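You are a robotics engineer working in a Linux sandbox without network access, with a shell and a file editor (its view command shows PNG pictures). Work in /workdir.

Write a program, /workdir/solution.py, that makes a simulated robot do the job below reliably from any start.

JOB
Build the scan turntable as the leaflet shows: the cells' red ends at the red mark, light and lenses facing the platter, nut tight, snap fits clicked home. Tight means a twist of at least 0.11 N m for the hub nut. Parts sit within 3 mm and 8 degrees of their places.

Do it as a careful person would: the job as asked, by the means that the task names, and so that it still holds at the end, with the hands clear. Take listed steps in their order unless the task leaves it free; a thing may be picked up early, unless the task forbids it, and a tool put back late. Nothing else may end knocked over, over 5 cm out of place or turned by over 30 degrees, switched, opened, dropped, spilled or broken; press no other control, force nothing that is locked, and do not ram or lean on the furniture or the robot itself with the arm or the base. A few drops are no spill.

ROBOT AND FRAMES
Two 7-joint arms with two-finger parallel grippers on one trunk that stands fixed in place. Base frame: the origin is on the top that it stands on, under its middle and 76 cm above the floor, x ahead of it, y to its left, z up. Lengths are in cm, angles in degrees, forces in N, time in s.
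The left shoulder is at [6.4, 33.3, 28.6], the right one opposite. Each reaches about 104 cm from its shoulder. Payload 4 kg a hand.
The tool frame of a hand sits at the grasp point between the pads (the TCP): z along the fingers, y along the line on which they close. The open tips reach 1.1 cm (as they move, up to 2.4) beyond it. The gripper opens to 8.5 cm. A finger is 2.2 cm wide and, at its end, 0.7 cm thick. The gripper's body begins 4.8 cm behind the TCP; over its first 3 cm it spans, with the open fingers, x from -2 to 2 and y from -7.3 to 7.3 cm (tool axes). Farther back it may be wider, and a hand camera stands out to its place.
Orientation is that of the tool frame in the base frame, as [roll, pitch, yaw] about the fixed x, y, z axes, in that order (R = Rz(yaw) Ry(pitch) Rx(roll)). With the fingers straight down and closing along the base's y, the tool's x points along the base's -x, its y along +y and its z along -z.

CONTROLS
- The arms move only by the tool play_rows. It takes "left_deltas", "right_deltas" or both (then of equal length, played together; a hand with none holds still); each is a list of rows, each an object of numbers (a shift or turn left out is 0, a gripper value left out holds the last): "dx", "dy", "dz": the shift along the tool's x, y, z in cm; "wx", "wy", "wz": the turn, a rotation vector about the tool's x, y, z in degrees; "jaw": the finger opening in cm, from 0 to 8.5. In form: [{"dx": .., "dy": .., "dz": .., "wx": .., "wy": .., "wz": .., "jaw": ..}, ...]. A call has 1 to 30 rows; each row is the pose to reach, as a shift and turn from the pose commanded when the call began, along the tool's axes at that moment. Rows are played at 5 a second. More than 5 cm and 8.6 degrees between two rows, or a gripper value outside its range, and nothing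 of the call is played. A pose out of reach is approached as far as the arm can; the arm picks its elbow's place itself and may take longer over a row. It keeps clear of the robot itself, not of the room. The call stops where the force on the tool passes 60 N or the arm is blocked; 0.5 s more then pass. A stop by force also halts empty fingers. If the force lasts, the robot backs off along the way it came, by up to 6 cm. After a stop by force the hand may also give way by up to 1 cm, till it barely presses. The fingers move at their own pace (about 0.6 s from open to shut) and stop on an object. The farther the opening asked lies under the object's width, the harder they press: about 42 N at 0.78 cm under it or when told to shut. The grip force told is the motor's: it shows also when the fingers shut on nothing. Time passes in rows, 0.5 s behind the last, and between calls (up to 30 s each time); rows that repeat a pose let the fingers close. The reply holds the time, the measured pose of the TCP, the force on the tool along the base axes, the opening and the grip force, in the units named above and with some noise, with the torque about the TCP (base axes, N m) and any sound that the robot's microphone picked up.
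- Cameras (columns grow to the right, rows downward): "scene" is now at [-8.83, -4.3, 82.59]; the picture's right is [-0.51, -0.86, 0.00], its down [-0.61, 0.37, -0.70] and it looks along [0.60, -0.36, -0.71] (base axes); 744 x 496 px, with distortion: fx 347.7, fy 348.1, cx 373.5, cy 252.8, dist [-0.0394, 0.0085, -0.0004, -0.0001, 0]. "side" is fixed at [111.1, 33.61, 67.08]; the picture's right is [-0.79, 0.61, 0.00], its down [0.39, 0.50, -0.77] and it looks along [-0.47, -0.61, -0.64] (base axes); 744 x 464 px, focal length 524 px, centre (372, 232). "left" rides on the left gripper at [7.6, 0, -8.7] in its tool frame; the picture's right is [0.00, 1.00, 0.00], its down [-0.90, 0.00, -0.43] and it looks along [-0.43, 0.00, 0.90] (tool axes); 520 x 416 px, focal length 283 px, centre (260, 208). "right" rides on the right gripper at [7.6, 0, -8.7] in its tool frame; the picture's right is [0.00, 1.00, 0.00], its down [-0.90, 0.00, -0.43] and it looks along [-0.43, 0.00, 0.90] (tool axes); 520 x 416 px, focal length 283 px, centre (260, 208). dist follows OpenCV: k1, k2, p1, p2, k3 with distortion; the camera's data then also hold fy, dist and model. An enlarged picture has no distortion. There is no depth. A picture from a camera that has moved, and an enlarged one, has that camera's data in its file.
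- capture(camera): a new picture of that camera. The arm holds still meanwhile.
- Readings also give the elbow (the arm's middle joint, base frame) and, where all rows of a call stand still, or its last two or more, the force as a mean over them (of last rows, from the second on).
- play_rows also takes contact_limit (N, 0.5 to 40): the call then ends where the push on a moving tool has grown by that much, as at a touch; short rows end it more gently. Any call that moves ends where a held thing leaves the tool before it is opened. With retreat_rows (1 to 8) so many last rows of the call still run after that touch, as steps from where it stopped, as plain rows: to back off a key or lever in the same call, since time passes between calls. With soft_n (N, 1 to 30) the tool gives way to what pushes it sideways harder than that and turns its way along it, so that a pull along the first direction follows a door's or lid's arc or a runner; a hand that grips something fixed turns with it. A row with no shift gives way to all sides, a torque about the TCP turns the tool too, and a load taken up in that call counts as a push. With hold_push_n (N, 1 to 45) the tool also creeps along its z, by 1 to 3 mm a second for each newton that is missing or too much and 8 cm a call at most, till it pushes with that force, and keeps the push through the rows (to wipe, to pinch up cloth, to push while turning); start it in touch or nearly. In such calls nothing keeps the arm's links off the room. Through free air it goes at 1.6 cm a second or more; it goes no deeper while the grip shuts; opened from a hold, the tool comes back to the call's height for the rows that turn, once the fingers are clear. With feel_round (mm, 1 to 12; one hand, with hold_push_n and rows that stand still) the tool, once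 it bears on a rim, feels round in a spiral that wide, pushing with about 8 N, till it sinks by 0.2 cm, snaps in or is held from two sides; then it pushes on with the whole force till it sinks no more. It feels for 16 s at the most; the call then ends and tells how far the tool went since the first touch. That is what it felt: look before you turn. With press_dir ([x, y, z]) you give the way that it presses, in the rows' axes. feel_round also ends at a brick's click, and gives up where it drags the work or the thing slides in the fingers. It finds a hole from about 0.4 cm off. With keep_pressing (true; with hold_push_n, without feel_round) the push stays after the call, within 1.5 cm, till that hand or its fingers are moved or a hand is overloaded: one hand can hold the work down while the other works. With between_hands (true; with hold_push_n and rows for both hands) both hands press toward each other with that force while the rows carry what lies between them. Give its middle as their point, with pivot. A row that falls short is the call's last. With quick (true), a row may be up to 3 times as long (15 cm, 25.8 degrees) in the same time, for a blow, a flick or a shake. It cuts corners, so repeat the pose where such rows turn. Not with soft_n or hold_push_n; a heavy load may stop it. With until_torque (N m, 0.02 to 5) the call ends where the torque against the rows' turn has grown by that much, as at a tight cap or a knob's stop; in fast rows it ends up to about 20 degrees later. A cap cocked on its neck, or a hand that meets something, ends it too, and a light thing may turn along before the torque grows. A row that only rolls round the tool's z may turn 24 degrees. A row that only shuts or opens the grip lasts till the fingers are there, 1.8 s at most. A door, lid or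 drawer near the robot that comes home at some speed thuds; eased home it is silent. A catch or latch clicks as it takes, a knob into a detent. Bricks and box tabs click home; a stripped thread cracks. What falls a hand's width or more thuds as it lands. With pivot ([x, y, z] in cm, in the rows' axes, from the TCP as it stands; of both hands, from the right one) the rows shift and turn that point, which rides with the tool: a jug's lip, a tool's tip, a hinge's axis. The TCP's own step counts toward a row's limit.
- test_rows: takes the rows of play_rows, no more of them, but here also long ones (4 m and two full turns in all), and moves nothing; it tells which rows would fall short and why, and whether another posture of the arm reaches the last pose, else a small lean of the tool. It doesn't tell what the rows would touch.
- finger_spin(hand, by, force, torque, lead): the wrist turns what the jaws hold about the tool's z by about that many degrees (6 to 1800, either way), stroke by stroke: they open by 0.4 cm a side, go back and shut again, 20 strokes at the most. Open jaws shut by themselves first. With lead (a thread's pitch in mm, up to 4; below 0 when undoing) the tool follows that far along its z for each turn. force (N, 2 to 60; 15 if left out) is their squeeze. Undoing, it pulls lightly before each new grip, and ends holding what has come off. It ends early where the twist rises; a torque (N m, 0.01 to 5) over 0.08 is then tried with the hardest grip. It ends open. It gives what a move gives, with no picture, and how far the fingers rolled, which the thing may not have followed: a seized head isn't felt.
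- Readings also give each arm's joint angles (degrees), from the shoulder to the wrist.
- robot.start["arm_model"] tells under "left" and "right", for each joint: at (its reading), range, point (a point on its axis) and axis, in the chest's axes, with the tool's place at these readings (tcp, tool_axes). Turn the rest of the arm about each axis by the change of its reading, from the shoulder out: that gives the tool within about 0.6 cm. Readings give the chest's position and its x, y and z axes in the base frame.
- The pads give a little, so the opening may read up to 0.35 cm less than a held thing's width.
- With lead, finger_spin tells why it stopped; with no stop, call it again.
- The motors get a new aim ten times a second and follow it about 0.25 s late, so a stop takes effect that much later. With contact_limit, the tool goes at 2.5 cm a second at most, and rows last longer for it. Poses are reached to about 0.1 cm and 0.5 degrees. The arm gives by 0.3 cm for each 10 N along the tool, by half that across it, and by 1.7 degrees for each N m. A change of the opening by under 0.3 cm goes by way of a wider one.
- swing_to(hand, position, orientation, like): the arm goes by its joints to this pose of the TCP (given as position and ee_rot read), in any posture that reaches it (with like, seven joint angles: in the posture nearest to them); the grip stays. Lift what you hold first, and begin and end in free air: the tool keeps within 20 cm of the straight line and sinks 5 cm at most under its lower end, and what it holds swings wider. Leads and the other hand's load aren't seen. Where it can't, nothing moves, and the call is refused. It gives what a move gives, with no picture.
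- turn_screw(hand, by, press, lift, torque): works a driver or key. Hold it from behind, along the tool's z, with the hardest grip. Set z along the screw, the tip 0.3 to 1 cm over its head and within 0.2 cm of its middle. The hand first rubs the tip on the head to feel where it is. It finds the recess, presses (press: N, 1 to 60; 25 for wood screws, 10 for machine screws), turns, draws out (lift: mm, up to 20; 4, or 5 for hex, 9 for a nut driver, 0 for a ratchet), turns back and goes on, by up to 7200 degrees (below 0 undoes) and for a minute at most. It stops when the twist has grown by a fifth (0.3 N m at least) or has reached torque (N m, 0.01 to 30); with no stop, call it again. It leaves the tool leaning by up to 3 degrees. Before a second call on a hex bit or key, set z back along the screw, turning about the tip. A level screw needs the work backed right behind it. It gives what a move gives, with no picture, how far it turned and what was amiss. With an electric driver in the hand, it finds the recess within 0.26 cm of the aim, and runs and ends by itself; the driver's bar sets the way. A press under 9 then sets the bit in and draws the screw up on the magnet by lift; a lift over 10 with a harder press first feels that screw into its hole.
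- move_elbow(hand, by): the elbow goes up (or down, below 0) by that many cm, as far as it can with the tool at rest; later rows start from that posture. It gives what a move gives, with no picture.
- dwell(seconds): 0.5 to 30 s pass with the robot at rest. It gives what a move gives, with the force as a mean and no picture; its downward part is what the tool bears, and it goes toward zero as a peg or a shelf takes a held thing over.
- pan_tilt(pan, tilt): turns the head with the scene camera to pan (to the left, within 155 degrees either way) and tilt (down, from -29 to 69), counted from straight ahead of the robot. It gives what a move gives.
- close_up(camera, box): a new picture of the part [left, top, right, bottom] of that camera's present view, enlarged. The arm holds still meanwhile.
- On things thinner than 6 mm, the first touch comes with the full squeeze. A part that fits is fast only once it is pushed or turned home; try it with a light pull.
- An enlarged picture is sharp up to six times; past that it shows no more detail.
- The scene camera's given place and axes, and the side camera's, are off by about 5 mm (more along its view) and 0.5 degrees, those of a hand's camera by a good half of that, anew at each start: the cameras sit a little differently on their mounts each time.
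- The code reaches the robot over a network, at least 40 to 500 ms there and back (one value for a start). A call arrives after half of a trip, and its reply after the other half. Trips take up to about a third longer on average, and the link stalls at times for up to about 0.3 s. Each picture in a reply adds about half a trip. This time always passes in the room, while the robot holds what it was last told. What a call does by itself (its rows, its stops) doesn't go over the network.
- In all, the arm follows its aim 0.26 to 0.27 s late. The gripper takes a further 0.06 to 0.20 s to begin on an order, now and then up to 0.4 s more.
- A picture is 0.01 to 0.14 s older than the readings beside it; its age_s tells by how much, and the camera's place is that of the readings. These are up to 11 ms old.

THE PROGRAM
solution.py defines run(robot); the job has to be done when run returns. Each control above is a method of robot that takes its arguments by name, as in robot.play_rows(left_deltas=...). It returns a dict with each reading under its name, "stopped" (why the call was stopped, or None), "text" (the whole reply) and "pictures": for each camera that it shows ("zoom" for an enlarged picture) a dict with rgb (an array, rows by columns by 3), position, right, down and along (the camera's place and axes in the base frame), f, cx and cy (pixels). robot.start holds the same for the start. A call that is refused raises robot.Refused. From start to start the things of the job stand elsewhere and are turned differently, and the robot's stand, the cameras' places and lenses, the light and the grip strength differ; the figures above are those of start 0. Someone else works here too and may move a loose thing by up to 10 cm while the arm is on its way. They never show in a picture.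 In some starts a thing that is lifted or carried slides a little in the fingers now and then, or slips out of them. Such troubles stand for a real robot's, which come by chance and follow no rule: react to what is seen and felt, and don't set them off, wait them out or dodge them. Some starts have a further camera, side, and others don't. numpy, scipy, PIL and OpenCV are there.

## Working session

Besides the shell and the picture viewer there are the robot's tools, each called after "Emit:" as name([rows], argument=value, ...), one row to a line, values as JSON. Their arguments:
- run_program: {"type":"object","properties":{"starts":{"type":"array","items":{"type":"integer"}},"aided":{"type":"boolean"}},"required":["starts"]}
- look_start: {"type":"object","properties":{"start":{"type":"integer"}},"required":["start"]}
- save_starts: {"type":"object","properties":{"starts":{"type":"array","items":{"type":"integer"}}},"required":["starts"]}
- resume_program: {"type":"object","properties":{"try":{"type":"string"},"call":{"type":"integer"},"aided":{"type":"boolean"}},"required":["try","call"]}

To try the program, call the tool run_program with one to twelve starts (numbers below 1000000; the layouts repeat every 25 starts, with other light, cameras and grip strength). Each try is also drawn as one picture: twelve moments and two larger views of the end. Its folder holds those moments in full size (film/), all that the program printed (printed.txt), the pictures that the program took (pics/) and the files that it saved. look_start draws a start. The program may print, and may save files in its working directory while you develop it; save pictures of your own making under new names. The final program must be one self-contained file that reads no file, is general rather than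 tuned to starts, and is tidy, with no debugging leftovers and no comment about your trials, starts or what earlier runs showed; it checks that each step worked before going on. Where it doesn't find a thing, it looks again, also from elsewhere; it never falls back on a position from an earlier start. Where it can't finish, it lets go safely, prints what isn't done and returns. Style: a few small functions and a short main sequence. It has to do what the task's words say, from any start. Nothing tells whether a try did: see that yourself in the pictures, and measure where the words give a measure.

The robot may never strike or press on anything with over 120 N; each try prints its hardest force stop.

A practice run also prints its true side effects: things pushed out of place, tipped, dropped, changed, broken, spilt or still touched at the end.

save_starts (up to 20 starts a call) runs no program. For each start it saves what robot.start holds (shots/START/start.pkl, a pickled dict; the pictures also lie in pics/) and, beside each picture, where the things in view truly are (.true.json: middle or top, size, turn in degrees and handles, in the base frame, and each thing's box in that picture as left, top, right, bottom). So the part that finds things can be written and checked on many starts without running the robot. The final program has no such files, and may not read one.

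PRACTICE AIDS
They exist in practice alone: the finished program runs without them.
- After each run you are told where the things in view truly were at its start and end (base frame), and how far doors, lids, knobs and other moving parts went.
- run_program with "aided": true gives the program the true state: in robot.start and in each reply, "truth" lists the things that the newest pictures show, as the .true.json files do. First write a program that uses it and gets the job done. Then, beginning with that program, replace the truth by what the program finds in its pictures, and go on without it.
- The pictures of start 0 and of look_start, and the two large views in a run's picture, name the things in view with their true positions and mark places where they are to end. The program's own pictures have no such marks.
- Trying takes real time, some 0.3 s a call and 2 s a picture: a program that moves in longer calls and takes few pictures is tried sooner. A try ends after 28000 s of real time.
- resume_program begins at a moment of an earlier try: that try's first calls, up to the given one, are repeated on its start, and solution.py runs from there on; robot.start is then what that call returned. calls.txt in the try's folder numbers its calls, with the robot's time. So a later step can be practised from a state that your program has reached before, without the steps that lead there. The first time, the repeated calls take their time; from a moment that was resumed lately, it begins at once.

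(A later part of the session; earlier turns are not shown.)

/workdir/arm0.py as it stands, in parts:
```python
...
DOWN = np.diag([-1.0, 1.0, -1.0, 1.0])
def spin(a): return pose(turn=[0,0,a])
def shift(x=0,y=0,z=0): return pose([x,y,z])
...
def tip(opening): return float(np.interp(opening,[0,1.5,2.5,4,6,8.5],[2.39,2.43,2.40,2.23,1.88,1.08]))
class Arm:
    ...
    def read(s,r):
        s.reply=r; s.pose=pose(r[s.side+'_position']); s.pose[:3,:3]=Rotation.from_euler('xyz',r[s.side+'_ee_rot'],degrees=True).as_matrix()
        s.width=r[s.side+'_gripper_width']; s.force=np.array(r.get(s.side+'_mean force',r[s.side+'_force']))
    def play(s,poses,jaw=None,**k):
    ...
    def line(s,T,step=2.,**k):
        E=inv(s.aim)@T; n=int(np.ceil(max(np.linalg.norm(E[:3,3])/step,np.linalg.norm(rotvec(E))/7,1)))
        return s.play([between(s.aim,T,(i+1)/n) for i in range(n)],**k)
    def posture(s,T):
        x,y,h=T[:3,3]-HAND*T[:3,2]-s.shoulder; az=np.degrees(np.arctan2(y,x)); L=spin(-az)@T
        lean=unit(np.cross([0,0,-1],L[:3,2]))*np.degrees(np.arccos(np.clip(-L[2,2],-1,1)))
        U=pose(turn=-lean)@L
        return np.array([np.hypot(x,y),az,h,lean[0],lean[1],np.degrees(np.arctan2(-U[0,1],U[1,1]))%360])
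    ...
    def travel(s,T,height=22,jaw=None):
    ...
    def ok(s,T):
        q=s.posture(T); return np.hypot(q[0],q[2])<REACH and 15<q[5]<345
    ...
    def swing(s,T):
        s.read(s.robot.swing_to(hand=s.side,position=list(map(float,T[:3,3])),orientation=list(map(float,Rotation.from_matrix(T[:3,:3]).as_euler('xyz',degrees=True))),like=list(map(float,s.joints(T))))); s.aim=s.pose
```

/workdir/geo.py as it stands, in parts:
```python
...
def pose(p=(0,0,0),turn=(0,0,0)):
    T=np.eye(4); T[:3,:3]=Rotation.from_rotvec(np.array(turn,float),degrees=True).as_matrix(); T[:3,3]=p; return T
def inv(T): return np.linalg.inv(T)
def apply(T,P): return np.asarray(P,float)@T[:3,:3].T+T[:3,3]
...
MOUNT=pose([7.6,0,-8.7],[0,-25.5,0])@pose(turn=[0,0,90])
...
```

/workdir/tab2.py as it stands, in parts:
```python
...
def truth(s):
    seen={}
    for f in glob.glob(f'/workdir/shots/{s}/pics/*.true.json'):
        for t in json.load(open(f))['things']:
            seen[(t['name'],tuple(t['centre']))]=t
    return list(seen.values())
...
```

Emit:
run_program(starts=[18,43,68,93], aided=true)

```text
start 18: the program ran to its end; ended at 170 s after 153 calls; force stops 0; side effects: none; picture: runs/014_start18/film.png
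truly, at the start (base frame, cm): control card middle [24.7, -56.6, 2.6], turned 91.0 degrees; support roller middle [58.0, -39.6, 2.1], turned 45.0 degrees; support roller middle [62.2, -35.4, 2.1], turned 45.0 degrees; support roller middle [66.5, -31.1, 2.1], turned 45.0 degrees; thrust bush middle [51.6, -1.6, 0.5], turned 148.0 degrees; dotted platter middle [68.9, -4.6, 2.0], turned 45.0 degrees; gear motor middle [44.0, -56.4, 2.4], turned -164.0 degrees; drive wheel middle [31.5, -51.9, 1.8], turned 101.0 degrees; battery cell middle [54.4, -47.8, 1.6], turned -33.0 degrees; battery cell middle [46.3, -49.0, 1.6], turned 128.0 degrees; battery cover middle [26.5, -40.5, 2.2], turned 134.0 degrees; speed knob middle [34.1, -21.7, 0.9], turned -157.0 degrees; hub nut middle [71.4, -15.0, 1.9], turned 51.0 degrees; prop stage middle [77.0, -20.5, 2.6], turned -130.0 degrees; camera mast middle [41.8, -10.1, 6.7], turned -29.0 degrees; fill light middle [82.7, 3.1, 1.9], turned 18.0 degrees
truly, at the end (base frame, cm): control card middle [24.7, -56.6, 2.6], turned 91.0 degrees; support roller middle [58.0, -39.6, 2.1], turned 45.0 degrees; support roller middle [62.2, -35.4, 2.1], turned 45.0 degrees; support roller middle [66.5, -31.1, 2.1], turned 45.0 degrees; thrust bush middle [51.6, -1.6, 0.5], turned 148.0 degrees; dotted platter middle [68.9, -4.6, 2.0], turned 45.0 degrees; gear motor middle [39.0, -58.0, 2.4], turned -164.0 degrees; drive wheel middle [31.5, -51.9, 1.8], turned 101.0 degrees; battery cell middle [54.4, -47.8, 1.6], turned -33.0 degrees; battery cell middle [46.3, -49.0, 1.6], turned 128.0 degrees; battery cover middle [26.5, -40.5, 2.2], turned 134.0 degrees; speed knob middle [34.1, -21.7, 0.9], turned -157.0 degrees; hub nut middle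 [71.4, -15.0, 1.9], turned 51.0 degrees; prop stage middle [77.0, -20.5, 2.6], turned -130.0 degrees; camera mast middle [41.8, -10.1, 6.7], turned -29.0 degrees; fill light middle [82.7, 3.1, 1.9], turned 18.0 degrees
[-15.9, 16.7, 1.9, 97.6, -0.6, 65.8, -2.2] [np.float64(-17.105829166339223), np.float64(16.738208302389395), 0, np.float64(97.47112883611894), 0, np.float64(65.79066286149165), np.float64(-2.9941708336607746)]
0 21.2 [ 0.1 -0.   1.3] t0 w4.42  ; [0.1 0.1 1.2] t0 w4.42  ; [0.  0.  1.3] t0 w4.42 
1 21.3 [-0.1  0.   1.4] t0 w4.39  ; [-0.1  0.1  1.3] t0 w4.39  ; [-0.1  0.1  1.3] t0 w4.39  ; [-0.1  0.   1.3] t0 w4.39  ; [-0.1  0.   1.4] t0 w4.39 
2 21.3 [ 0.1 -0.   1.3] t0 w4.4  ; [0.  0.  1.4] t1 w4.4  ; [-0.   0.   1.4] t1 w4.4  ; [-0.  -0.   1.3] t1 w4.4  ; [ 0.  -0.1  1.4] t0 w4.4  ; [0.  0.  1.4] t0 w4.4  ; [ 0.1 -0.   1.4] t0 w4.4 
3 22.2 [ 0.  -0.   1.1] t0 w4.41  ; [-0.  -0.   1.2] t1 w4.41  ; [0.1 0.  1.1] t0 w4.41 
4 21.7 [ 0.1 -0.1  1.3] t0 w4.41  ; [0.1 0.  1.3] t0 w4.41  ; [0.1 0.  1.4] t0 w4.41  ; [0.  0.  1.3] t0 w4.41  ; [0.  0.  1.3] t0 w4.41 
5 21.8 [0.1 0.  1.3] t0 w4.41  ; [-0.   0.   1.3] t0 w4.41  ; [0.1 0.  1.3] t0 w4.41  ; [0.1 0.  1.3] t0 w4.41  ; [ 0.1 -0.   1.3] t0 w4.41  ; [ 0.  -0.1  1.4] t0 w4.41  ; [0.1 0.  1.3] t0 w4.41 
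6 21.4 [-0.1 -0.   1.3] t0 w4.41  ; [-0.1  0.   1.4] t0 w4.41  ; [-0.1 -0.   1.4] t0 w4.41 
7 21.5 [ 0.  -0.   1.3] t0 w4.4  ; [0.1 0.  1.3] t0 w4.4  ; [ 0.1 -0.1  1.3] t0 w4.4  ; [0.1 0.  1.3] t1 w4.4  ; [ 0.1 -0.   1.3] t0 w4.4 
8 21.5 [-0.   0.   1.4] t0 w4.39  ; [-0.1  0.1  1.3] t0 w4.39  ; [-0.  -0.   1.4] t0 w4.39  ; [0.  0.  1.4] t0 w4.39  ; [-0.  -0.   1.3] t0 w4.39  ; [2.  0.1 3.3] t0 w0.01 stopped in row 4 (right hand): the held thing left the tool; the comma
[-45.6, 28.5, -8.1, 111.5, 5.7, 40.2, 50.1]

start 43: the program ran to its end; ended at 161 s after 156 calls; force stops 0; side effects: none; picture: runs/014_start43/film.png
truly, at the start (base frame, cm): control card middle [24.7, -56.6, 2.6], turned 91.0 degrees; support roller middle [58.0, -39.6, 2.1], turned 45.0 degrees; support roller middle [62.2, -35.4, 2.1], turned 45.0 degrees; support roller middle [66.5, -31.1, 2.1], turned 45.0 degrees; thrust bush middle [51.6, -1.6, 0.5], turned 148.0 degrees; dotted platter middle [68.9, -4.6, 2.0], turned 45.0 degrees; gear motor middle [44.1, -56.4, 2.4], turned -164.0 degrees; drive wheel middle [31.5, -51.9, 1.8], turned 101.0 degrees; battery cell middle [54.4, -47.8, 1.6], turned -33.0 degrees; battery cell middle [46.3, -49.0, 1.6], turned 128.0 degrees; battery cover middle [26.5, -40.5, 2.2], turned 134.0 degrees; speed knob middle [34.1, -21.7, 0.9], turned -157.0 degrees; hub nut middle [71.4, -15.0, 1.9], turned 51.0 degrees; prop stage middle [77.0, -20.4, 2.6], turned -129.0 degrees; camera mast middle [41.8, -10.1, 6.7], turned -29.0 degrees; fill light middle [82.7, 3.1, 1.9], turned 18.0 degrees
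truly, at the end (base frame, cm): control card middle [24.7, -56.6, 2.6], turned 91.0 degrees; support roller middle [58.0, -39.6, 2.1], turned 45.0 degrees; support roller middle [62.2, -35.4, 2.1], turned 45.0 degrees; support roller middle [66.5, -31.1, 2.1], turned 45.0 degrees; thrust bush middle [51.6, -1.6, 0.5], turned 148.0 degrees; dotted platter middle [68.9, -4.6, 2.0], turned 45.0 degrees; gear motor middle [44.0, -56.4, 2.4], turned -164.0 degrees; drive wheel middle [31.5, -51.9, 1.8], turned 101.0 degrees; battery cell middle [54.4, -47.8, 1.6], turned -33.0 degrees; battery cell middle [46.3, -49.0, 1.6], turned 128.0 degrees; battery cover middle [26.5, -40.5, 2.2], turned 134.0 degrees; speed knob middle [34.1, -21.7, 0.9], turned -157.0 degrees; hub nut middle [71.4, -15.0, 1.9], turned 51.0 degrees; prop stage middle [77.0, -20.4, 2.6], turned -129.0 degrees; camera mast middle [41.8, -10.1, 6.7], turned -29.0 degrees; fill light middle [82.7, 3.1, 1.9], turned 18.0 degrees
[-17.0, 16.7, 0.5, 97.5, -0.2, 65.8, -2.5] [np.float64(-17.145122027204067), np.float64(16.709689748661788), 0, np.float64(97.51171196398973), 0, np.float64(65.77859828734849), np.float64(-2.954877972795913)]
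0 41.8 [-0.1 -0.   1.2] t0 w4.4  ; [-0.   0.   1.3] t0 w4.4  ; [ 0.  -0.   1.2] t0 w4.4 
1 42.1 [-0.1 -0.   1.3] t0 w4.39  ; [0.  0.  1.2] t0 w4.39  ; [-0.1 -0.   1.3] t0 w4.39  ; [-0.   0.   1.2] t0 w4.39  ; [-0.   0.   1.3] t0 w4.39 
2 41.7 [ 0.  -0.   1.2] t0 w4.37  ; [-0.1  0.   1.2] t0 w4.37  ; [-0.   0.   1.3] t0 w4.37  ; [ 0.  -0.   1.3] t0 w4.37  ; [-0.   0.   1.3] t0 w4.37  ; [-0.   0.1  1.2] t0 w4.37  ; [-0.1 -0.   1.3] t0 w4.37 
3 41.3 [0.  0.  1.3] t0 w4.38  ; [0.  0.  1.3] t0 w4.38  ; [ 0.  -0.   1.3] t0 w4.38 
4 41.4 [0.  0.1 1.3] t0 w4.4  ; [-0.  -0.   1.3] t0 w4.4  ; [ 0.  -0.1  1.4] t0 w4.4  ; [0.  0.  1.3] t0 w4.4  ; [ 0.  -0.   1.3] t1 w4.4 
5 42.0 [ 0.  -0.1  1.3] t0 w4.41  ; [-0.  -0.   1.2] t1 w4.41  ; [ 0.  -0.   1.2] t1 w4.41  ; [0.  0.  1.2] t1 w4.41  ; [-0.1 -0.   1.2] t0 w4.41  ; [0.  0.  1.2] t0 w4.41  ; [-0.1 -0.   1.3] t0 w4.41 
6 41.6 [-0.   0.   1.1] t0 w4.36  ; [-0.   0.   1.1] t0 w4.36  ; [-0.   0.   1.1] t0 w4.36 
7 41.2 [-0.  -0.   1.3] t0 w4.4  ; [-0.   0.   1.3] t0 w4.4  ; [ 0.  -0.1  1.3] t0 w4.4  ; [-0.1  0.   1.2] t0 w4.4  ; [-0.1 -0.   1.2] t0 w4.4 
8 41.5 [-0.  -0.   1.2] t0 w4.36  ; [-0.1 -0.   1.2] t0 w4.36  ; [ 0.  -0.   1.2] t0 w4.36  ; [ 0.1 -0.   1.2] t0 w4.36  ; [-0.   0.   1.3] t0 w4.36  ; [-0.   0.1  1.2] t0 w4.36  ; [-0.  -0.   1.2] t0 w4.36 
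[-35.6, 34.7, -5.6, 104.1, 4.9, 41.3, 43.4]

start 68: the program ran to its end; ended at 175 s after 156 calls; force stops 0; side effects: none; picture: runs/014_start68/film.png
truly, at the start (base frame, cm): control card middle [24.7, -56.6, 2.6], turned 91.0 degrees; support roller middle [58.0, -39.6, 2.1], turned 45.0 degrees; support roller middle [62.2, -35.4, 2.1], turned 45.0 degrees; support roller middle [66.5, -31.1, 2.1], turned 45.0 degrees; thrust bush middle [51.6, -1.6, 0.5], turned 148.0 degrees; dotted platter middle [68.9, -4.6, 2.0], turned 45.0 degrees; gear motor middle [44.0, -56.4, 2.4], turned -164.0 degrees; drive wheel middle [31.5, -51.9, 1.8], turned 101.0 degrees; battery cell middle [54.4, -47.8, 1.6], turned -33.0 degrees; battery cell middle [46.3, -49.0, 1.6], turned 128.0 degrees; battery cover middle [26.5, -40.5, 2.2], turned 134.0 degrees; speed knob middle [34.1, -21.7, 0.9], turned -157.0 degrees; hub nut middle [71.4, -15.0, 1.9], turned 51.0 degrees; prop stage middle [77.0, -20.5, 2.6], turned -130.0 degrees; camera mast middle [41.8, -10.1, 6.7], turned -29.0 degrees; fill light middle [82.7, 3.1, 1.9], turned 18.0 degrees
truly, at the end (base frame, cm): control card middle [24.7, -56.6, 2.6], turned 91.0 degrees; support roller middle [58.0, -39.6, 2.1], turned 45.0 degrees; support roller middle [62.2, -35.4, 2.1], turned 45.0 degrees; support roller middle [66.5, -31.1, 2.1], turned 45.0 degrees; thrust bush middle [51.6, -1.6, 0.5], turned 148.0 degrees; dotted platter middle [68.9, -4.6, 2.0], turned 45.0 degrees; gear motor middle [43.8, -56.4, 2.4], turned -164.0 degrees; drive wheel middle [31.5, -51.9, 1.8], turned 101.0 degrees; battery cell middle [54.4, -47.8, 1.6], turned -33.0 degrees; battery cell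 middle [46.3, -49.0, 1.6], turned 128.0 degrees; battery cover middle [26.5, -40.5, 2.2], turned 134.0 degrees; speed knob middle [34.1, -21.7, 0.9], turned -157.0 degrees; hub nut middle [71.4, -15.0, 1.9], turned 51.0 degrees; prop stage middle [77.0, -20.5, 2.6], turned -130.0 degrees; camera mast middle [41.8, -10.1, 6.7], turned -29.0 degrees; fill light middle [82.7, 3.1, 1.9], turned 18.0 degrees
[-18.6, 16.8, -1.8, 97.4, 0.8, 65.8, -3.6] [np.float64(-17.008822917113953), np.float64(16.78292253729363), 0, np.float64(97.34784154701728), 0, np.float64(65.86923591568907), np.float64(-3.0911770828860483)]
0 25.5 [0.1 0.  1.3] t0 w4.42  ; [0.1 0.1 1.3] t0 w4.42  ; [ 0.1 -0.1  1.3] t0 w4.42 
1 25.8 [-0.   0.1  1.3] t0 w4.41  ; [-0.  -0.   1.3] t0 w4.41  ; [-0.1 -0.   1.3] t0 w4.41  ; [-0.   0.1  1.3] t0 w4.41  ; [0.  0.  1.3] t0 w4.41 
2 25.3 [ 0.1 -0.   1.3] t0 w4.39  ; [0.  0.1 1.2] t0 w4.39  ; [ 0.1 -0.   1.2] t0 w4.39  ; [0.1 0.  1.2] t0 w4.39  ; [0.2 0.  1.2] t0 w4.39  ; [0.1 0.1 1.3] t0 w4.39  ; [0.1 0.  1.3] t0 w4.39 
3 25.9 [0.1 0.  1.2] t0 w4.4  ; [0.  0.1 1.3] t0 w4.4  ; [ 0.1 -0.   1.2] t0 w4.4 
4 25.2 [-0.  -0.   1.2] t0 w4.38  ; [-0.   0.   1.2] t0 w4.38  ; [-0.  -0.   1.2] t0 w4.38  ; [-0.1 -0.   1.2] t0 w4.38  ; [-0.   0.1  1.2] t0 w4.38 
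5 25.3 [-0.  -0.   1.3] t0 w4.39  ; [-0.1 -0.   1.3] t0 w4.39  ; [-0.1 -0.1  1.5] t0 w4.39  ; [-0.   0.   1.5] t0 w4.39  ; [-0.  -0.   1.5] t0 w4.39  ; [-0.1  0.1  1.5] t0 w4.39  ; [-0.1 -0.   1.5] t0 w4.39 
6 25.9 [0.1 0.  1.2] t0 w4.4  ; [ 0.1 -0.   1.2] t1 w4.4  ; [0.1 0.  1.3] t0 w4.4 
7 25.7 [-0.  -0.   1.3] t0 w4.41  ; [-0.  -0.1  1.3] t0 w4.41  ; [-0.   0.   1.3] t0 w4.41  ; [0.  0.  1.3] t0 w4.41  ; [-0.   0.   1.4] t0 w4.41 
8 25.8 [-0.1  0.   1.2] t0 w4.4  ; [-0.1  0.   1.2] t0 w4.4  ; [-0.  -0.   1.3] t0 w4.4  ; [-0.   0.   1.2] t0 w4.4  ; [-0.  -0.   1.3] t0 w4.4  ; [-0.   0.   1.2] t0 w4.4  ; [-0.1 -0.   1.2] t0 w4.4 
[-36.8, 34.9, -7.1, 104.0, 6.1, 41.4, 42.3]

start 93: the program ran to its end; ended at 166 s after 156 calls; force stops 0; side effects: none; picture: runs/014_start93/film.png
truly, at the start (base frame, cm): control card middle [24.7, -56.6, 2.6], turned 91.0 degrees; support roller middle [58.0, -39.6, 2.1], turned 45.0 degrees; support roller middle [62.2, -35.4, 2.1], turned 45.0 degrees; support roller middle [66.5, -31.1, 2.1], turned 45.0 degrees; thrust bush middle [51.6, -1.6, 0.5], turned 148.0 degrees; dotted platter middle [68.9, -4.6, 2.0], turned 45.0 degrees; gear motor middle [44.0, -56.4, 2.4], turned -164.0 degrees; drive wheel middle [31.5, -51.9, 1.8], turned 101.0 degrees; battery cell middle [54.4, -47.8, 1.6], turned -33.0 degrees; battery cell middle [46.3, -49.0, 1.6], turned 128.0 degrees; battery cover middle [26.5, -40.5, 2.2], turned 134.0 degrees; speed knob middle [34.1, -21.7, 0.9], turned -157.0 degrees; hub nut middle [71.4, -15.0, 1.9], turned 51.0 degrees; prop stage middle [77.0, -20.5, 2.6], turned -130.0 degrees; camera mast middle [41.8, -10.1, 6.7], turned -29.0 degrees; fill light middle [82.7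, 3.1, 1.9], turned 18.0 degrees
truly, at the end (base frame, cm): control card middle [24.7, -56.6, 2.6], turned 91.0 degrees; support roller middle [58.0, -39.6, 2.1], turned 45.0 degrees; support roller middle [62.2, -35.4, 2.1], turned 45.0 degrees; support roller middle [66.5, -31.1, 2.1], turned 45.0 degrees; thrust bush middle [51.6, -1.6, 0.5], turned 148.0 degrees; dotted platter middle [68.9, -4.6, 2.0], turned 45.0 degrees; gear motor middle [43.9, -56.5, 2.4], turned -163.0 degrees; drive wheel middle [31.5, -51.9, 1.8], turned 101.0 degrees; battery cell middle [54.4, -47.8, 1.6], turned -33.0 degrees; battery cell middle [46.3, -49.0, 1.6], turned 128.0 degrees; battery cover middle [26.5, -40.5, 2.2], turned 134.0 degrees; speed knob middle [34.1, -21.7, 0.9], turned -157.0 degrees; hub nut middle [71.4, -15.0, 1.9], turned 51.0 degrees; prop stage middle [77.0, -20.5, 2.6], turned -130.0 degrees; camera mast middle [41.8, -10.1, 6.7], turned -29.0 degrees; fill light middle [82.7, 3.1, 1.9], turned 18.0 degrees
[-16.8, 16.8, 0.7, 97.5, -0.3, 65.8, -2.5] [np.float64(-17.192017496362368), np.float64(16.784358449292355), 0, np.float64(97.38550778114984), 0, np.float64(65.83013376955779), np.float64(-2.9079825036376405)]
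0 27.7 [-0.   0.   1.3] t0 w4.38  ; [-0.1 -0.   1.4] t0 w4.38  ; [-0.   0.   1.4] t0 w4.38 
1 27.4 [-0.   0.   1.2] t0 w4.4  ; [ 0.  -0.   1.2] t1 w4.4  ; [-0.  -0.   1.3] t1 w4.4  ; [0.  0.1 1.2] t0 w4.4  ; [-0.  -0.   1.2] t1 w4.4 
2 27.7 [ 0.  -0.   1.3] t0 w4.39  ; [-0.   0.1  1.2] t0 w4.39  ; [-0.  -0.1  1.3] t0 w4.39  ; [0.  0.  1.3] t0 w4.39  ; [ 0.  -0.   1.2] t0 w4.39  ; [-0.  -0.   1.2] t0 w4.39  ; [ 0.  -0.   1.3] t1 w4.39 
3 28.2 [0.  0.  1.3] t0 w4.42  ; [0.  0.1 1.3] t0 w4.42  ; [-0.  -0.   1.3] t0 w4.42 
4 27.7 [-0.1 -0.   1.2] t0 w4.42  ; [-0.1  0.1  1.3] t0 w4.42  ; [-0.1  0.   1.3] t0 w4.42  ; [-0.1  0.   1.2] t0 w4.42  ; [-0.1 -0.   1.2] t0 w4.42 
5 27.2 [-0.   0.   1.2] t0 w4.42  ; [-0.1  0.   1.2] t0 w4.42  ; [0.  0.  1.2] t0 w4.42  ; [-0.1  0.   1.2] t0 w4.42  ; [-0.   0.   1.2] t0 w4.42  ; [-0.   0.   1.3] t0 w4.42  ; [-0.   0.   1.3] t0 w4.42 
6 27.7 [0.  0.  1.3] t0 w4.41  ; [-0.1  0.   1.2] t1 w4.41  ; [0.  0.  1.2] t1 w4.41 
7 27.6 [-0.1  0.1  1.2] t0 w4.41  ; [-0.2 -0.   1.2] t0 w4.41  ; [-0.1 -0.   1.2] t0 w4.41  ; [-0.2  0.   1.2] t0 w4.41  ; [-0.1  0.   1.2] t1 w4.41 
8 27.4 [ 0.  -0.   1.3] t0 w4.39  ; [-0.1 -0.   1.2] t0 w4.39  ; [-0.1 -0.   1.2] t0 w4.39  ; [-0.1  0.1  1.2] t0 w4.39  ; [-0.   0.   1.2] t0 w4.39  ; [-0.1  0.   1.2] t0 w4.39  ; [-0.  -0.1  1.3] t0 w4.39 
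[-35.7, 34.7, -5.6, 104.0, 4.9, 41.4, 43.8]
```

```bash
cd /workdir && cat > phys1.py <<'E'
import sys; sys.path.insert(0,'/workdir')
from arm0 import *
from tab2 import truth
import pickle
np.set_printoptions(precision=2,suppress=True,linewidth=200)
B=pose([53.39,-22.25,2.1],[0,0,45])
LOG=open('log.txt','w'); SH=[]
def log(*a): print(*a,file=LOG,flush=True)
def notes(r): return ' | '.join(l[:75] for l in r['text'].split('\n') if not l.startswith(('left_','right_','chest','head','t:','right joints')) and l)
def zoom(A,p,half,tag):
    T=A.pose@MOUNT; q=apply(inv(T),p); u=q[:2]/q[2]*283+[260,208]; h=half*283/q[2]
    r=A.robot.close_up(camera=A.side,box=[int(max(0,u[0]-h)),int(max(0,u[1]-.8*h)),int(min(520,u[0]+h)),int(min(416,u[1]+.8*h))])
    z=r['pictures']['zoom']; z.update(tool=A.pose,truth=r['truth'],tag=tag,width=A.width); SH.append(z); pickle.dump(SH,open('shots.pkl','wb'))
    return r['truth']
def place(A,name,P,width,opening,tipz,yaw,goal,goals=(0,180),y=0,push=20,tilts=(0,),half=3.5):
    opts=[]
    for f in (0,180):
      for tilt in tilts:
        G=shift(0,y,tipz+1.1*abs(np.sin(np.radians(tilt))))@spin(yaw+f)@DOWN@pose(turn=[0,tilt,0])@shift(z=-tip(width))
        for g in goals:
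            a,b=P@G,B@goal@spin(g)@G
            if A.ok(a) and A.ok(b) and A.posture(a)[0]>24.5: opts.append((abs(A.posture(a)[5]-180)+abs(A.posture(b)[5]-180),G,B@goal@spin(g)))
    _,G,Q=min(opts,key=lambda o:o[0])
    log('=====',name)
    A.travel(shift(z=4)@P@G,jaw=opening,height=18)
    A.line(P@G,step=.5,contact_limit=6); log('down',(inv(P@G)@A.pose)[:3,3],notes(A.reply))
    A.play([A.aim]*2,jaw=0); log('grip',A.width,A.reply['right_finger_force'],notes(A.reply))
    zoom(A,apply(A.pose,[0,0,1.5]),half,name+' grip')
    A.line(shift(z=4)@A.aim)
    A.travel(shift(z=6)@Q@G,height=26 if 'mast' in name else 17)
    A.line(shift(z=4.5)@Q@G)
    def show(n): log(n,(inv(Q)@A.pose@inv(G))[:3,3],'w',A.width,'F',A.force,notes(A.reply))
    def tr(tag,p,h):
        l=[t for t in zoom(A,p,h,name+tag) if name in t['name']]
        if l: t=min(l,key=lambda t:np.linalg.norm(t['centre']-p)); log(tag,'base frame',apply(inv(B),t['centre']),'tool',apply(inv(A.pose),t['centre']),'yaw',t['yaw'],'tilt',t['tilt'],np.array(t['foot_top_z'])-2.1)
    tr(' hover',apply(A.pose,[0,0,1.5]),half)
    A.line(shift(z=-.3)@Q@G,step=.25,contact_limit=4); show('touch')
    if 'nut' in name:
        for k in range(3):
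            A.read(A.robot.finger_spin(hand=A.side,by=1080,force=20,torque=.2,lead=1.0)); A.aim=A.pose; show('spin'); log(A.reply['text'])
            if 'twist' in notes(A.reply): break
    else:
        for f in (5,10,15,20,30):
            A.play([A.aim]*5,hold_push_n=f,press_dir=list(A.pose[:3,:3].T@[0,0,-1])); show('push %d'%f)
    A.play([A.aim]*2,jaw=opening); show('open')
    A.line(shift(z=4)@A.aim); tr(' end',Q[:3,3]+[0,0,1],4.5)
def run(robot):
    L=Arm(robot,'left'); A=Arm(robot,'right')
    L.travel(pose([30,50,42],[0,0,180])@DOWN,height=42)
    A.swing(pose([45,-45,25],[0,0,160])@DOWN)
    T={}
    for t in truth(18): T.setdefault(t['name'],[]).append(t)
    def P(n,k=0,z=None):
        t=T[n][k]; return pose([*t['centre'][:2],t['foot_top_z'][0] if z is None else z],[0,0,t['yaw']])
    place(A,'card',P('control card'),1.52,2.6,.45,0,pose([-14.26,-3.61,.38]))
    place(A,'cell',P('battery cell',1,1.59),1.38,2.1,-.45,0,pose([-14.26,.8,.8]),goals=(0,))
    place(A,'cover',P('battery cover'),1.05,2.5,1.05,90,pose([-14.26,0,1.6]),goals=(0,),y=1.6,tilts=(-15,15),half=7)
    place(A,'knob',P('speed knob'),2.16,3.4,.35,0,pose([-14.26,-3.61,2.6]),goals=(0,90,180,270))
    place(A,'motor',P('gear motor'),4.3,5.5,.75,0,pose([-7.74,0,0]))
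    place(A,'wheel',P('drive wheel'),2.37,3.6,.25,0,pose([-7.74,0,2.]),goals=(0,90,180,270))
    place(A,'bush',P('thrust bush'),2.6,3.8,.2,0,pose([0,0,1.33]),goals=(0,90,180,270))
    for k in range(3): place(A,'roller',P('support roller',k,2.03),2.17,3.2,-.5,0,spin(120*k)@pose([4.81,0,1.23]))
    place(A,'platter',P('dotted platter'),5,6.2,.75,0,pose([0,0,2.33]),goals=(0,90,180,270),half=7)
    place(A,'nut',P('hub nut'),2.3,3.5,.45,0,pose([0,0,4.55]),goals=(0,90,180,270))
    place(A,'stage',P('prop stage'),5,6.2,1.3,0,pose([0,0,3.76]),goals=(0,90,180,270),half=4.5)
    place(A,'mast',P('camera mast')@shift(1.3),1.98,3.4,10,0,pose([9.56,0,0]),goals=(0,),half=5)
    place(A,'light',P('fill light'),4.8,6,.4,0,pose([9.56-2.4,0,8.23]),goals=(0,),tilts=(-35,35),half=4.5)
E
sed -i 's/        return s.play(\[between(s.aim,T,(i+1)\/n) for i in range(n)\],\*\*k)/        n=min(n,30); return s.play([between(s.aim,T,(i+1)\/n) for i in range(n)],**k)/' arm0.py
cp phys1.py solution.py
```

```text
(no output)
```

Emit:
run_program(starts=[43], aided=true)

```text
start 43: the program crashed; ended at 383 s after 206 calls; force stops 0; side effects: none; picture: runs/015_start43/film.png
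truly, at the start (base frame, cm): control card middle [24.7, -56.6, 2.6], turned 91.0 degrees; support roller middle [58.0, -39.6, 2.1], turned 45.0 degrees; support roller middle [62.2, -35.4, 2.1], turned 45.0 degrees; support roller middle [66.5, -31.1, 2.1], turned 45.0 degrees; thrust bush middle [51.6, -1.6, 0.5], turned 148.0 degrees; dotted platter middle [68.9, -4.6, 2.0], turned 45.0 degrees; gear motor middle [44.1, -56.4, 2.4], turned -164.0 degrees; drive wheel middle [31.5, -51.9, 1.8], turned 101.0 degrees; battery cell middle [54.4, -47.8, 1.6], turned -33.0 degrees; battery cell middle [46.3, -49.0, 1.6], turned 128.0 degrees; battery cover middle [26.5, -40.5, 2.2], turned 134.0 degrees; speed knob middle [34.1, -21.7, 0.9], turned -157.0 degrees; hub nut middle [71.4, -15.0, 1.9], turned 51.0 degrees; prop stage middle [77.0, -20.4, 2.6], turned -129.0 degrees; camera mast middle [41.8, -10.1, 6.7], turned -29.0 degrees; fill light middle [82.7, 3.1, 1.9], turned 18.0 degrees
truly, at the end (base frame, cm): control card middle [45.9, -34.8, 4.2], turned -135.0 degrees; support roller middle [56.8, -18.8, 3.3], turned 45.0 degrees; support roller middle [48.9, -21.0, 3.3], turned -15.0 degrees; support roller middle [54.8, -27.0, 3.3], turned -75.0 degrees; thrust bush middle [53.4, -22.3, 3.9], turned -135.0 degrees; dotted platter middle [53.5, -22.2, 5.5], turned 45.0 degrees; gear motor middle [48.0, -27.7, 3.7], turned -135.0 degrees; drive wheel middle [48.0, -27.7, 5.0], turned -135.0 degrees; battery cell middle [54.4, -47.8, 1.6], turned -33.0 degrees; battery cell middle [42.8, -31.7, 3.1], turned 45.0 degrees; battery cover middle [43.4, -32.3, 5.0], turned 45.0 degrees; speed knob middle [46.9, -35.9, 5.7], turned -139.0 degrees; hub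 nut middle [48.8, -21.0, 6.0], turned -4.0 degrees; prop stage middle [77.0, -20.4, 2.6], turned -130.0 degrees; camera mast middle [41.8, -10.1, 6.7], turned -29.0 degrees; fill light middle [82.7, 3.1, 1.9], turned 18.0 degrees
Traceback (most recent call last):
  File "solution.py", line 65, in run
    place(A,'stage',P('prop stage'),5,6.2,1.3,0,pose([0,0,3.76]),goals=(0,90,180,270),half=4.5)
    ~~~~~^^^^^^^^^^^^^^^^^^^^^^^^^^^^^^^^^^^^^^^^^^^^^^^^^^^^^^^^^^^^^^^^^^^^^^^^^^^^^^^^^^^^^^
  File "solution.py", line 23, in place
    _,G,Q=min(opts,key=lambda o:o[0])
          ~~~^^^^^^^^^^^^^^^^^^^^^^^^
ValueError: min() iterable argument is empty
```

```bash
cd /workdir && cut -c1-190 runs/015_start43/log.txt | grep -v '^left_\|^chest\|^head' | sed 's/stopped in row [0-9]* (right hand): the force on the tool changed.*/STOP/'
```

```text
===== card
down [ 0.06 -0.09  0.02] 
grip 1.59 42.5 
 hover base frame [-14.38  -3.65   6.5 ] tool [-0.05 -0.02  1.23] yaw -135.0 tilt 0 [4.8 8.1]
touch [-0.02 -0.19  0.73] w 1.59 F [-0.9  0.4  0.1] STOP
push 5 [-0.04 -0.07  0.01] w 1.59 F [-0.7  -0.52  2.21] 
push 10 [-0.04 -0.07  0.01] w 1.59 F [-1.79 -0.02  9.14] 
push 15 [-0.05 -0.06  0.01] w 1.59 F [-3.05 -0.01 14.03] 
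push 20 [-0.06 -0.05  0.01] w 1.59 F [-3.83 -0.49 18.95] 
push 30 [-0.07 -0.05  0.  ] w 1.59 F [-5.57 -0.48 28.54] 
open [-0.08 -0.06  0.  ] w 2.58 F [-0.15  0.    0.27] 
 end base frame [-14.17  -3.58   2.1 ] tool [0.06 0.12 3.89] yaw -135.0 tilt 0 [0.4 3.7]
===== cell
down [0.16 0.06 0.17] 
grip 1.36 41.5 
 hover base frame [-14.24   0.74   5.4 ] tool [-0.06 -0.02  1.83] yaw 45.0 tilt 13 [4.6 6.2]
touch [-0.04  0.01  0.51] w 1.36 F [ 0.1 -0.2 -0.4] STOP
push 5 [-0.04 -0.01  0.45] w 1.36 F [-0.93 -0.63  4.49] 
push 10 [-0.02 -0.01  0.04] w 1.36 F [-0.99 -0.91  5.43] heard: snap
push 15 [-0.02 -0.01  0.01] w 1.36 F [-3.22 -0.81 13.84] 
push 20 [-0.02 -0.01  0.01] w 1.36 F [-3.53 -1.84 18.64] 
push 30 [ 0.03 -0.02 -0.3 ] w 1.36 F [-4.62 -1.5  25.98] 
open [ 0.02 -0.02 -0.29] w 2.11 F [-0.08 -0.24  0.12] 
 end base frame [-14.17   0.81   1.  ] tool [-0.21 -0.    4.39] yaw 45.0 tilt 11 [0.2 1.8]
===== cover
down [0.04 0.2  0.05] 
grip 1.24 41.5 
 hover base frame [-14.24   0.17   7.3 ] tool [1.46 0.02 2.07] yaw 45.0 tilt 0 [6.  8.6]
touch [ 0.06 -0.07 -0.05] w 1.24 F [ 2.8 -1.2 -2.1] heard: snap | STOP
push 5 [ 0.06 -0.07 -0.05] w 1.24 F [ 1.11 -0.92  4.84] 
push 10 [ 0.06 -0.07 -0.05] w 1.24 F [ 0.32 -1.1   9.05] 
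push 15 [ 0.06 -0.07 -0.05] w 1.24 F [-0.92 -1.05 13.8 ] 
push 20 [ 0.06 -0.07 -0.05] w 1.24 F [-2.   -1.21 19.01] 
push 30 [ 0.06 -0.06 -0.06] w 1.24 F [-4.12 -0.86 27.86] 
open [ 0.06 -0.06 -0.06] w 2.49 F [ 0.11 -0.23  0.21] 
 end base frame [-14.17  -0.04   2.9 ] tool [ 2.31 -0.02  4.66] yaw 45.0 tilt 0 [1.6 4.1]
===== knob
down [-0.11 -0.05 -0.08] 
grip 2.21 42.3 
 hover base frame [-14.24  -3.65   7.9 ] tool [0.04 0.   1.91] yaw 135.0 tilt 0 [7.  8.8]
touch [-0.11 -0.03  1.14] w 2.21 F [ 0.5 -0.6  0.8] STOP
push 5 [-0.14 -0.07  1.13] w 2.21 F [-0.95 -0.31  4.74] 
push 10 [-0.14 -0.1   1.14] w 2.21 F [-1.38 -0.68  8.94] 
push 15 [-0.18 -0.13  1.13] w 2.21 F [-1.65 -0.04 14.31] 
push 20 [-0.3  -0.16  1.02] w 2.21 F [-1.27 -0.34 18.33] 
push 30 [-0.57 -0.17  0.3 ] w 2.21 F [-0.35 -3.06 23.43] 
open [-0.56 -0.17  0.38] w 3.35 F [0.   0.03 0.23] 
 end base frame [-14.24  -5.06   3.6 ] tool [1.36 0.03 4.73] yaw -139.0 tilt 88 [2.2 5. ]
===== motor
down [-0.07  0.01 -0.09] 
grip 4.4 42.0 
 hover base frame [-7.67 -0.04  5.9 ] tool [ 0.09 -0.03  1.48] yaw -135.0 tilt 0 [4.4 7.4]
touch [0.14 0.01 0.11] w 4.4 F [ 2.3 -1.6 -2.3] heard: snap | STOP
push 5 [0.14 0.01 0.11] w 4.4 F [ 0.79 -1.28  4.07] 
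push 10 [0.14 0.01 0.11] w 4.4 F [-0.1  -1.93  8.82] 
push 15 [0.14 0.01 0.11] w 4.4 F [-1.59 -1.95 13.9 ] 
push 20 [0.15 0.01 0.11] w 4.4 F [-3.11 -2.18 18.93] 
push 30 [0.15 0.02 0.1 ] w 4.4 F [-5.87 -2.25 28.48] 
open [0.15 0.01 0.1 ] w 5.49 F [ 0.31 -0.04  0.18] 
 end base frame [-7.74  0.03  1.5 ] tool [0.16 0.06 4.17] yaw -135.0 tilt 0 [0. 3.]
===== wheel
down [ 0.05 -0.06  0.05] 
grip 2.39 42.2 
 hover base frame [-7.74  0.03  7.5 ] tool [-0.01 -0.03  1.71] yaw -135.0 tilt 0 [6.6 8.3]
touch [-0.02  0.07 -0.14] w 2.39 F [-0.1 -0.1  0. ] heard: snap, pop | STOP
push 5 [-0.05  0.07 -0.16] w 2.39 F [-1.68  0.22  4.4 ] 
push 10 [-0.06  0.07 -0.17] w 2.39 F [-2.94 -0.29  9.17] 
push 15 [-0.08  0.07 -0.17] w 2.39 F [-3.97 -0.74 14.27] 
push 20 [-0.08  0.07 -0.18] w 2.39 F [-5.54 -0.71 19.16] 
push 30 [-0.14  0.08 -0.39] w 2.39 F [-7.98 -1.1  27.06] 
open [-0.13  0.06 -0.29] w 3.69 F [-0.11  0.12  0.32] 
 end base frame [-7.67 -0.04  2.9 ] tool [-0.04 -0.04  3.99] yaw -135.0 tilt 0 [2.  3.7]
===== bush
down [0.01 0.03 0.08] 
grip 2.58 41.9 
 hover base frame [-0.03  0.1   6.5 ] tool [-0.1   0.01  2.05] yaw -135.0 tilt 0 [6. 7.]
touch [ 0.02  0.06 -0.06] w 2.58 F [1.4 0.8 0.5] STOP
push 5 [ 0.01  0.05 -0.07] w 2.58 F [0.34 1.46 4.06] 
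push 10 [ 0.01  0.06 -0.07] w 2.58 F [-0.98  1.09  8.68] 
push 15 [ 0.    0.07 -0.07] w 2.58 F [-2.67  0.83 13.84] 
push 20 [-0.    0.07 -0.08] w 2.58 F [-4.41  0.38 18.54] 
push 30 [-0.19  0.07 -1.22] w 2.54 F [-4.55  1.   20.33] 
open [-0.18  0.03 -1.22] w 3.82 F [ 0.03 -0.12  0.22] 
 end base frame [-0.03 -0.04  1.8 ] tool [ 0.02 -0.09  3.83] yaw -135.0 tilt 0 [1.3 2.3]
===== roller
down [0.05 0.02 0.12] 
grip 2.13 41.9 
 hover base frame [ 4.78 -0.04  6.  ] tool [-0.02  0.03  1.63] yaw 45.0 tilt 11 [4.7 7.3]
touch [-0.07  0.04 -0.18] w 2.13 F [ 2.6 -1.8  0.5] 
push 5 [-0.05  0.03 -0.25] w 2.13 F [ 0.91 -1.93  4.26] 
push 10 [-0.04  0.03 -0.25] w 2.13 F [-0.46 -2.18  9.18] 
push 15 [-0.02  0.03 -0.25] w 2.13 F [-2.6  -2.87 14.  ] 
push 20 [ 0.01  0.03 -0.25] w 2.13 F [-4.21 -3.2  19.26] 
push 30 [ 0.08 -0.   -0.26] w 2.13 F [-6.08 -3.81 28.24] 
open [ 0.04  0.01 -0.26] w 3.2 F [ 0.35 -0.17 -0.2 ] 
 end base frame [4.85 0.03 1.2 ] tool [0.18 0.05 4.04] yaw 45.0 tilt 11 [0.  2.5]
===== roller
down [-0.01 -0.01  0.2 ] 
grip 2.18 41.4 
 hover base frame [-2.43  4.2   6.1 ] tool [ 0.02 -0.04  1.62] yaw -15.0 tilt 15 [4.8 7.5]
touch [ 0.02  0.05 -0.3 ] w 2.18 F [-0.9 -0.8  0.1] 
push 5 [ 0.02  0.05 -0.31] w 2.18 F [-1.17 -0.63  4.28] 
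push 10 [ 0.02  0.06 -0.32] w 2.18 F [-1.96 -0.4   9.19] 
push 15 [ 0.03  0.05 -0.32] w 2.18 F [-3.58 -0.1  13.88] 
push 20 [ 0.04  0.05 -0.33] w 2.18 F [-4.58 -0.48 19.34] 
push 30 [ 0.07  0.04 -0.34] w 2.18 F [-7.8  -1.65 29.  ] 
open [ 0.05  0.04 -0.34] w 3.21 F [-0.15  0.21  0.11] 
 end base frame [-2.29  4.06  1.2 ] tool [ 0.19 -0.07  4.08] yaw -15.0 tilt 12 [-0.1  2.5]
===== roller
down [-0.12  0.11  0.06] 
grip 2.15 41.9 
 hover base frame [-2.57 -4.29  6.  ] tool [0.11 0.04 1.66] yaw -75.0 tilt 14 [4.6 7.3]
touch [-0.06  0.11  1.17] w 2.15 F [ 0.3  1.  -0.9] STOP
push 5 [-0.09  0.06  0.23] w 2.15 F [-0.19  2.    0.5 ] 
push 10 [-0.07  0.05 -0.23] w 2.15 F [-4.21  2.01  7.53] 
push 15 [-0.06  0.06 -0.23] w 2.15 F [-6.56  2.09 14.21] 
push 20 [-0.06  0.07 -0.24] w 2.15 F [-7.31  0.85 19.01] 
push 30 [-0.06  0.07 -0.25] w 2.15 F [-10.63   0.37  28.56] 
open [-0.07  0.05 -0.24] w 3.17 F [-0.19  0.08  0.19] 
 end base frame [-2.43 -4.29  1.2 ] tool [0.2  0.01 4.28] yaw -75.0 tilt 11 [0.  2.5]
===== platter
down [-0.08 -0.01  0.05] 
grip 5.0 41.2 
 hover base frame [0.11 0.1  7.9 ] tool [ 0.13 -0.02  1.66] yaw 45.0 tilt 0 [6.8 9.1]
touch [-0.02 -0.03  0.56] w 5.0 F [-0.3 -0.3 -1.3] STOP
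push 5 [-0.04 -0.04 -0.01] w 5.0 F [-2.09 -1.46  1.46] 
push 10 [-0.04 -0.04 -0.01] w 5.0 F [-3.36 -1.37  8.06] 
push 15 [-0.04 -0.04 -0.01] w 5.0 F [-4.89 -1.49 12.67] 
push 20 [-0.03 -0.05 -0.01] w 5.0 F [-6.47 -2.44 18.66] 
push 30 [ 0.02 -0.04 -0.11] w 5.0 F [-9.57 -3.08 26.52] 
open [ 0.01 -0.02 -0.11] w 6.22 F [-0.46  0.18 -0.26] 
 end base frame [ 0.11 -0.04  3.4 ] tool [ 0.13 -0.07  4.09] yaw 45.0 tilt 0 [2.3 4.5]
===== nut
down [-0.07 -0.04  0.21] 
grip 2.39 41.8 
 hover base frame [ 0.11 -0.04 10.1 ] tool [0.1  0.05 1.72] yaw 46.0 tilt 2 [ 9.1 11.1]
touch [0.08 0.16 1.05] w 2.39 F [-0.6 -0.1  0.5] STOP
spin [-0.01  0.24  0.8 ] w 0.0 F [ 0.08  0.09 -0.04] fingers rolled: 240.0 | strokes: 2 | stopped: the grip shut on nothing
t: 376.4
right_position: [53.22, -22.09, 10.31]
right_ee_rot: [-179.9, 0.2, -14.7]
right_force: [0.8, 0.5, -0.2]
right_mean force: [0.08, 0.09, -0.04]
right_wrist_torque: [0.01, 0.04, 0.0]
right_gripper_width: 0.0
right_finger_force: 34.1
right_joint angles: [18.0, 36.7, 8.2, 95.5, -6.7, 48.4, -21.7]
right_elbow: [30.0, -25.66, 61.97]
fingers rolled: 240.0
strokes: 2
stopped: the grip shut on nothing
spin [-0.01  0.24  0.8 ] w 0.0 F [0.03 0.06 0.21] fingers rolled: 0.0 | strokes: 0 | stopped: the jaws are shut, and hold nothing
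t: 378.5
right_position: [53.22, -22.09, 10.31]
right_ee_rot: [-179.9, 0.2, -14.7]
right_force: [-0.1, 0.0, 0.2]
right_mean force: [0.03, 0.06, 0.21]
right_wrist_torque: [-0.01, 0.01, 0.01]
right_gripper_width: 0.0
right_finger_force: 33.2
right_joint angles: [18.0, 36.7, 8.2, 95.5, -6.7, 48.4, -21.7]
right_elbow: [30.0, -25.66, 61.97]
fingers rolled: 0.0
strokes: 0
stopped: the jaws are shut, and hold nothing
spin [-0.01  0.24  0.8 ] w 0.0 F [-0.04 -0.08  0.  ] fingers rolled: 0.0 | strokes: 0 | stopped: the jaws are shut, and hold nothing
t: 380.5
right_position: [53.22, -22.09, 10.31]
right_ee_rot: [-179.9, 0.2, -14.7]
right_force: [1.0, -0.4, 0.3]
right_mean force: [-0.04, -0.08, 0.0]
right_wrist_torque: [0.0, -0.04, 0.01]
right_gripper_width: 0.0
right_finger_force: 34.0
right_joint angles: [18.0, 36.7, 8.2, 95.5, -6.7, 48.4, -21.7]
right_elbow: [30.0, -25.66, 61.97]
fingers rolled: 0.0
strokes: 0
stopped: the jaws are shut, and hold nothing
open [-0.01  0.24  0.8 ] w 3.48 F [-0.17  0.03 -0.08] 
 end base frame [-2.36  4.13  3.9 ] tool [-4.46  0.03  8.17] yaw -4.0 tilt 180 [2.9 4.8]
```

```bash
cd /workdir && python3 - <<'E'
s=open('phys1.py').read()
old=s[s.index("    if 'nut' in name:\n        for k in range(3)"):s.index("    A.play([A.aim]*2,jaw=opening); show('open')")]
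new='''    dn=lambda:list(A.pose[:3,:3].T@[0,0,-1])
    if (inv(Q)@A.pose@inv(G))[2,3]>.3 and 'snap' not in A.reply['text']:
        t0=A.reply['t']; A.play([A.aim]*3,hold_push_n=10,feel_round=4,press_dir=dn()); show('feel %.1fs'%(A.reply['t']-t0)); log(notes(A.reply,300))
    if 'nut' in name:
        tr(' felt',apply(A.pose,[0,0,1.5]),half)
        for k in range(3):
            A.read(A.robot.finger_spin(hand=A.side,by=720,force=20,torque=.2,lead=1.0)); A.aim=A.pose; show('spin'); log(notes(A.reply,300),A.reply['right_wrist_torque'])
            tr(' spun',apply(A.pose,[0,0,1.5]),half)
            if 'twist' in notes(A.reply) or 'nothing' in notes(A.reply): break
    else:
        A.play([A.aim]*5,hold_push_n=8,press_dir=dn()); show('push')
        z=A.pose; A.line(shift(z=.05)@z); A.play([A.aim]*3); show('rest')
        if name in('cell','cover','knob','motor','wheel','stage','mast','light','camera','card','roller'):
            for d in (.1,.15,.2,.3,.4):
                A.play([shift(z=d)@z]*4); show('pull %.2f'%d)
                if 'pop' in A.reply['text']: break
            A.line(shift(z=-.1)@z,step=.1,contact_limit=8); show('back')
            A.play([A.aim]*5,hold_push_n=10,press_dir=dn()); show('push')
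'''
s=s.replace(old,new).replace("def notes(r): return ' | '.join(l[:75]","def notes(r,n=60): return ' | '.join(l[:n]")
s=s.replace("def place(A,name,P,width,opening,tipz,yaw,goal,goals=(0,180),y=0,push=20,tilts=(0,),half=3.5):","def place(A,name,P,width,opening,tipz,yaw,goal,goals=(0,180),y=0,push=20,tilts=(0,),half=3.5,err=(0,0)):")
s=s.replace("A.line(shift(z=-.3)@Q@G,step=.25","A.line(shift(*err,z=-.3)@Q@G,step=.25").replace("A.line(shift(z=4.5)@Q@G)","A.line(shift(*err,z=4.5)@Q@G)")
s=s.replace("pose([-14.26,.8,.8])","pose([-14.2,.8,.95])").replace("-14.26","-14.2").replace("pose([-14.2,-3.61,2.6]),goals=(0,90,180,270)","pose([-14.2,-3.6,2.6]),goals=(0,90,180,270),err=(.15,0)")
s=s.replace("goals=(0,90,180,270),half=4.5)","goals=(0,90,180,270),half=4.5,tilts=(-15,15))")
s=s.replace("    for k in range(3): place(A,'roller',P('support roller',k,2.03)","    for k in range(3): place(A,'roller',P('support roller',k,2.1)")
open('phys1.py','w').write(s)
E
cp phys1.py solution.py
```

```text
(no output)
```

Emit:
run_program(starts=[43], aided=true)

```text
start 43: the program ran to its end; ended at 732 s after 324 calls; force stops 0; side effects: none; picture: runs/016_start43/film.png
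truly, at the start (base frame, cm): control card middle [24.7, -56.6, 2.6], turned 91.0 degrees; support roller middle [58.0, -39.6, 2.1], turned 45.0 degrees; support roller middle [62.2, -35.4, 2.1], turned 45.0 degrees; support roller middle [66.5, -31.1, 2.1], turned 45.0 degrees; thrust bush middle [51.6, -1.6, 0.5], turned 148.0 degrees; dotted platter middle [68.9, -4.6, 2.0], turned 45.0 degrees; gear motor middle [44.1, -56.4, 2.4], turned -164.0 degrees; drive wheel middle [31.5, -51.9, 1.8], turned 101.0 degrees; battery cell middle [54.4, -47.8, 1.6], turned -33.0 degrees; battery cell middle [46.3, -49.0, 1.6], turned 128.0 degrees; battery cover middle [26.5, -40.5, 2.2], turned 134.0 degrees; speed knob middle [34.1, -21.7, 0.9], turned -157.0 degrees; hub nut middle [71.4, -15.0, 1.9], turned 51.0 degrees; prop stage middle [77.0, -20.4, 2.6], turned -129.0 degrees; camera mast middle [41.8, -10.1, 6.7], turned -29.0 degrees; fill light middle [82.7, 3.1, 1.9], turned 18.0 degrees
truly, at the end (base frame, cm): control card middle [45.9, -34.7, 4.2], turned -134.0 degrees; support roller middle [56.8, -18.9, 3.3], turned 45.0 degrees; support roller middle [48.7, -21.0, 3.3], turned -15.0 degrees; support roller middle [54.7, -26.8, 3.3], turned -75.0 degrees; thrust bush middle [53.4, -22.2, 3.9], turned -134.0 degrees; dotted platter middle [53.5, -22.2, 5.5], turned 46.0 degrees; gear motor middle [47.8, -27.7, 3.6], turned -135.0 degrees; drive wheel middle [47.8, -27.7, 4.9], turned -135.0 degrees; battery cell middle [54.4, -47.8, 1.6], turned -33.0 degrees; battery cell middle [42.8, -31.6, 3.1], turned 45.0 degrees; battery cover middle [43.3, -32.2, 5.0], turned 45.0 degrees; speed knob middle [47.4, -36.6, 5.7], turned -118.0 degrees; hub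 nut middle [53.4, -22.2, 7.7], turned 58.0 degrees; prop stage middle [53.5, -22.2, 7.6], turned -134.0 degrees; camera mast middle [59.2, -16.4, 8.8], turned 46.0 degrees; fill light middle [58.4, -17.3, 11.3], turned 44.0 degrees
```

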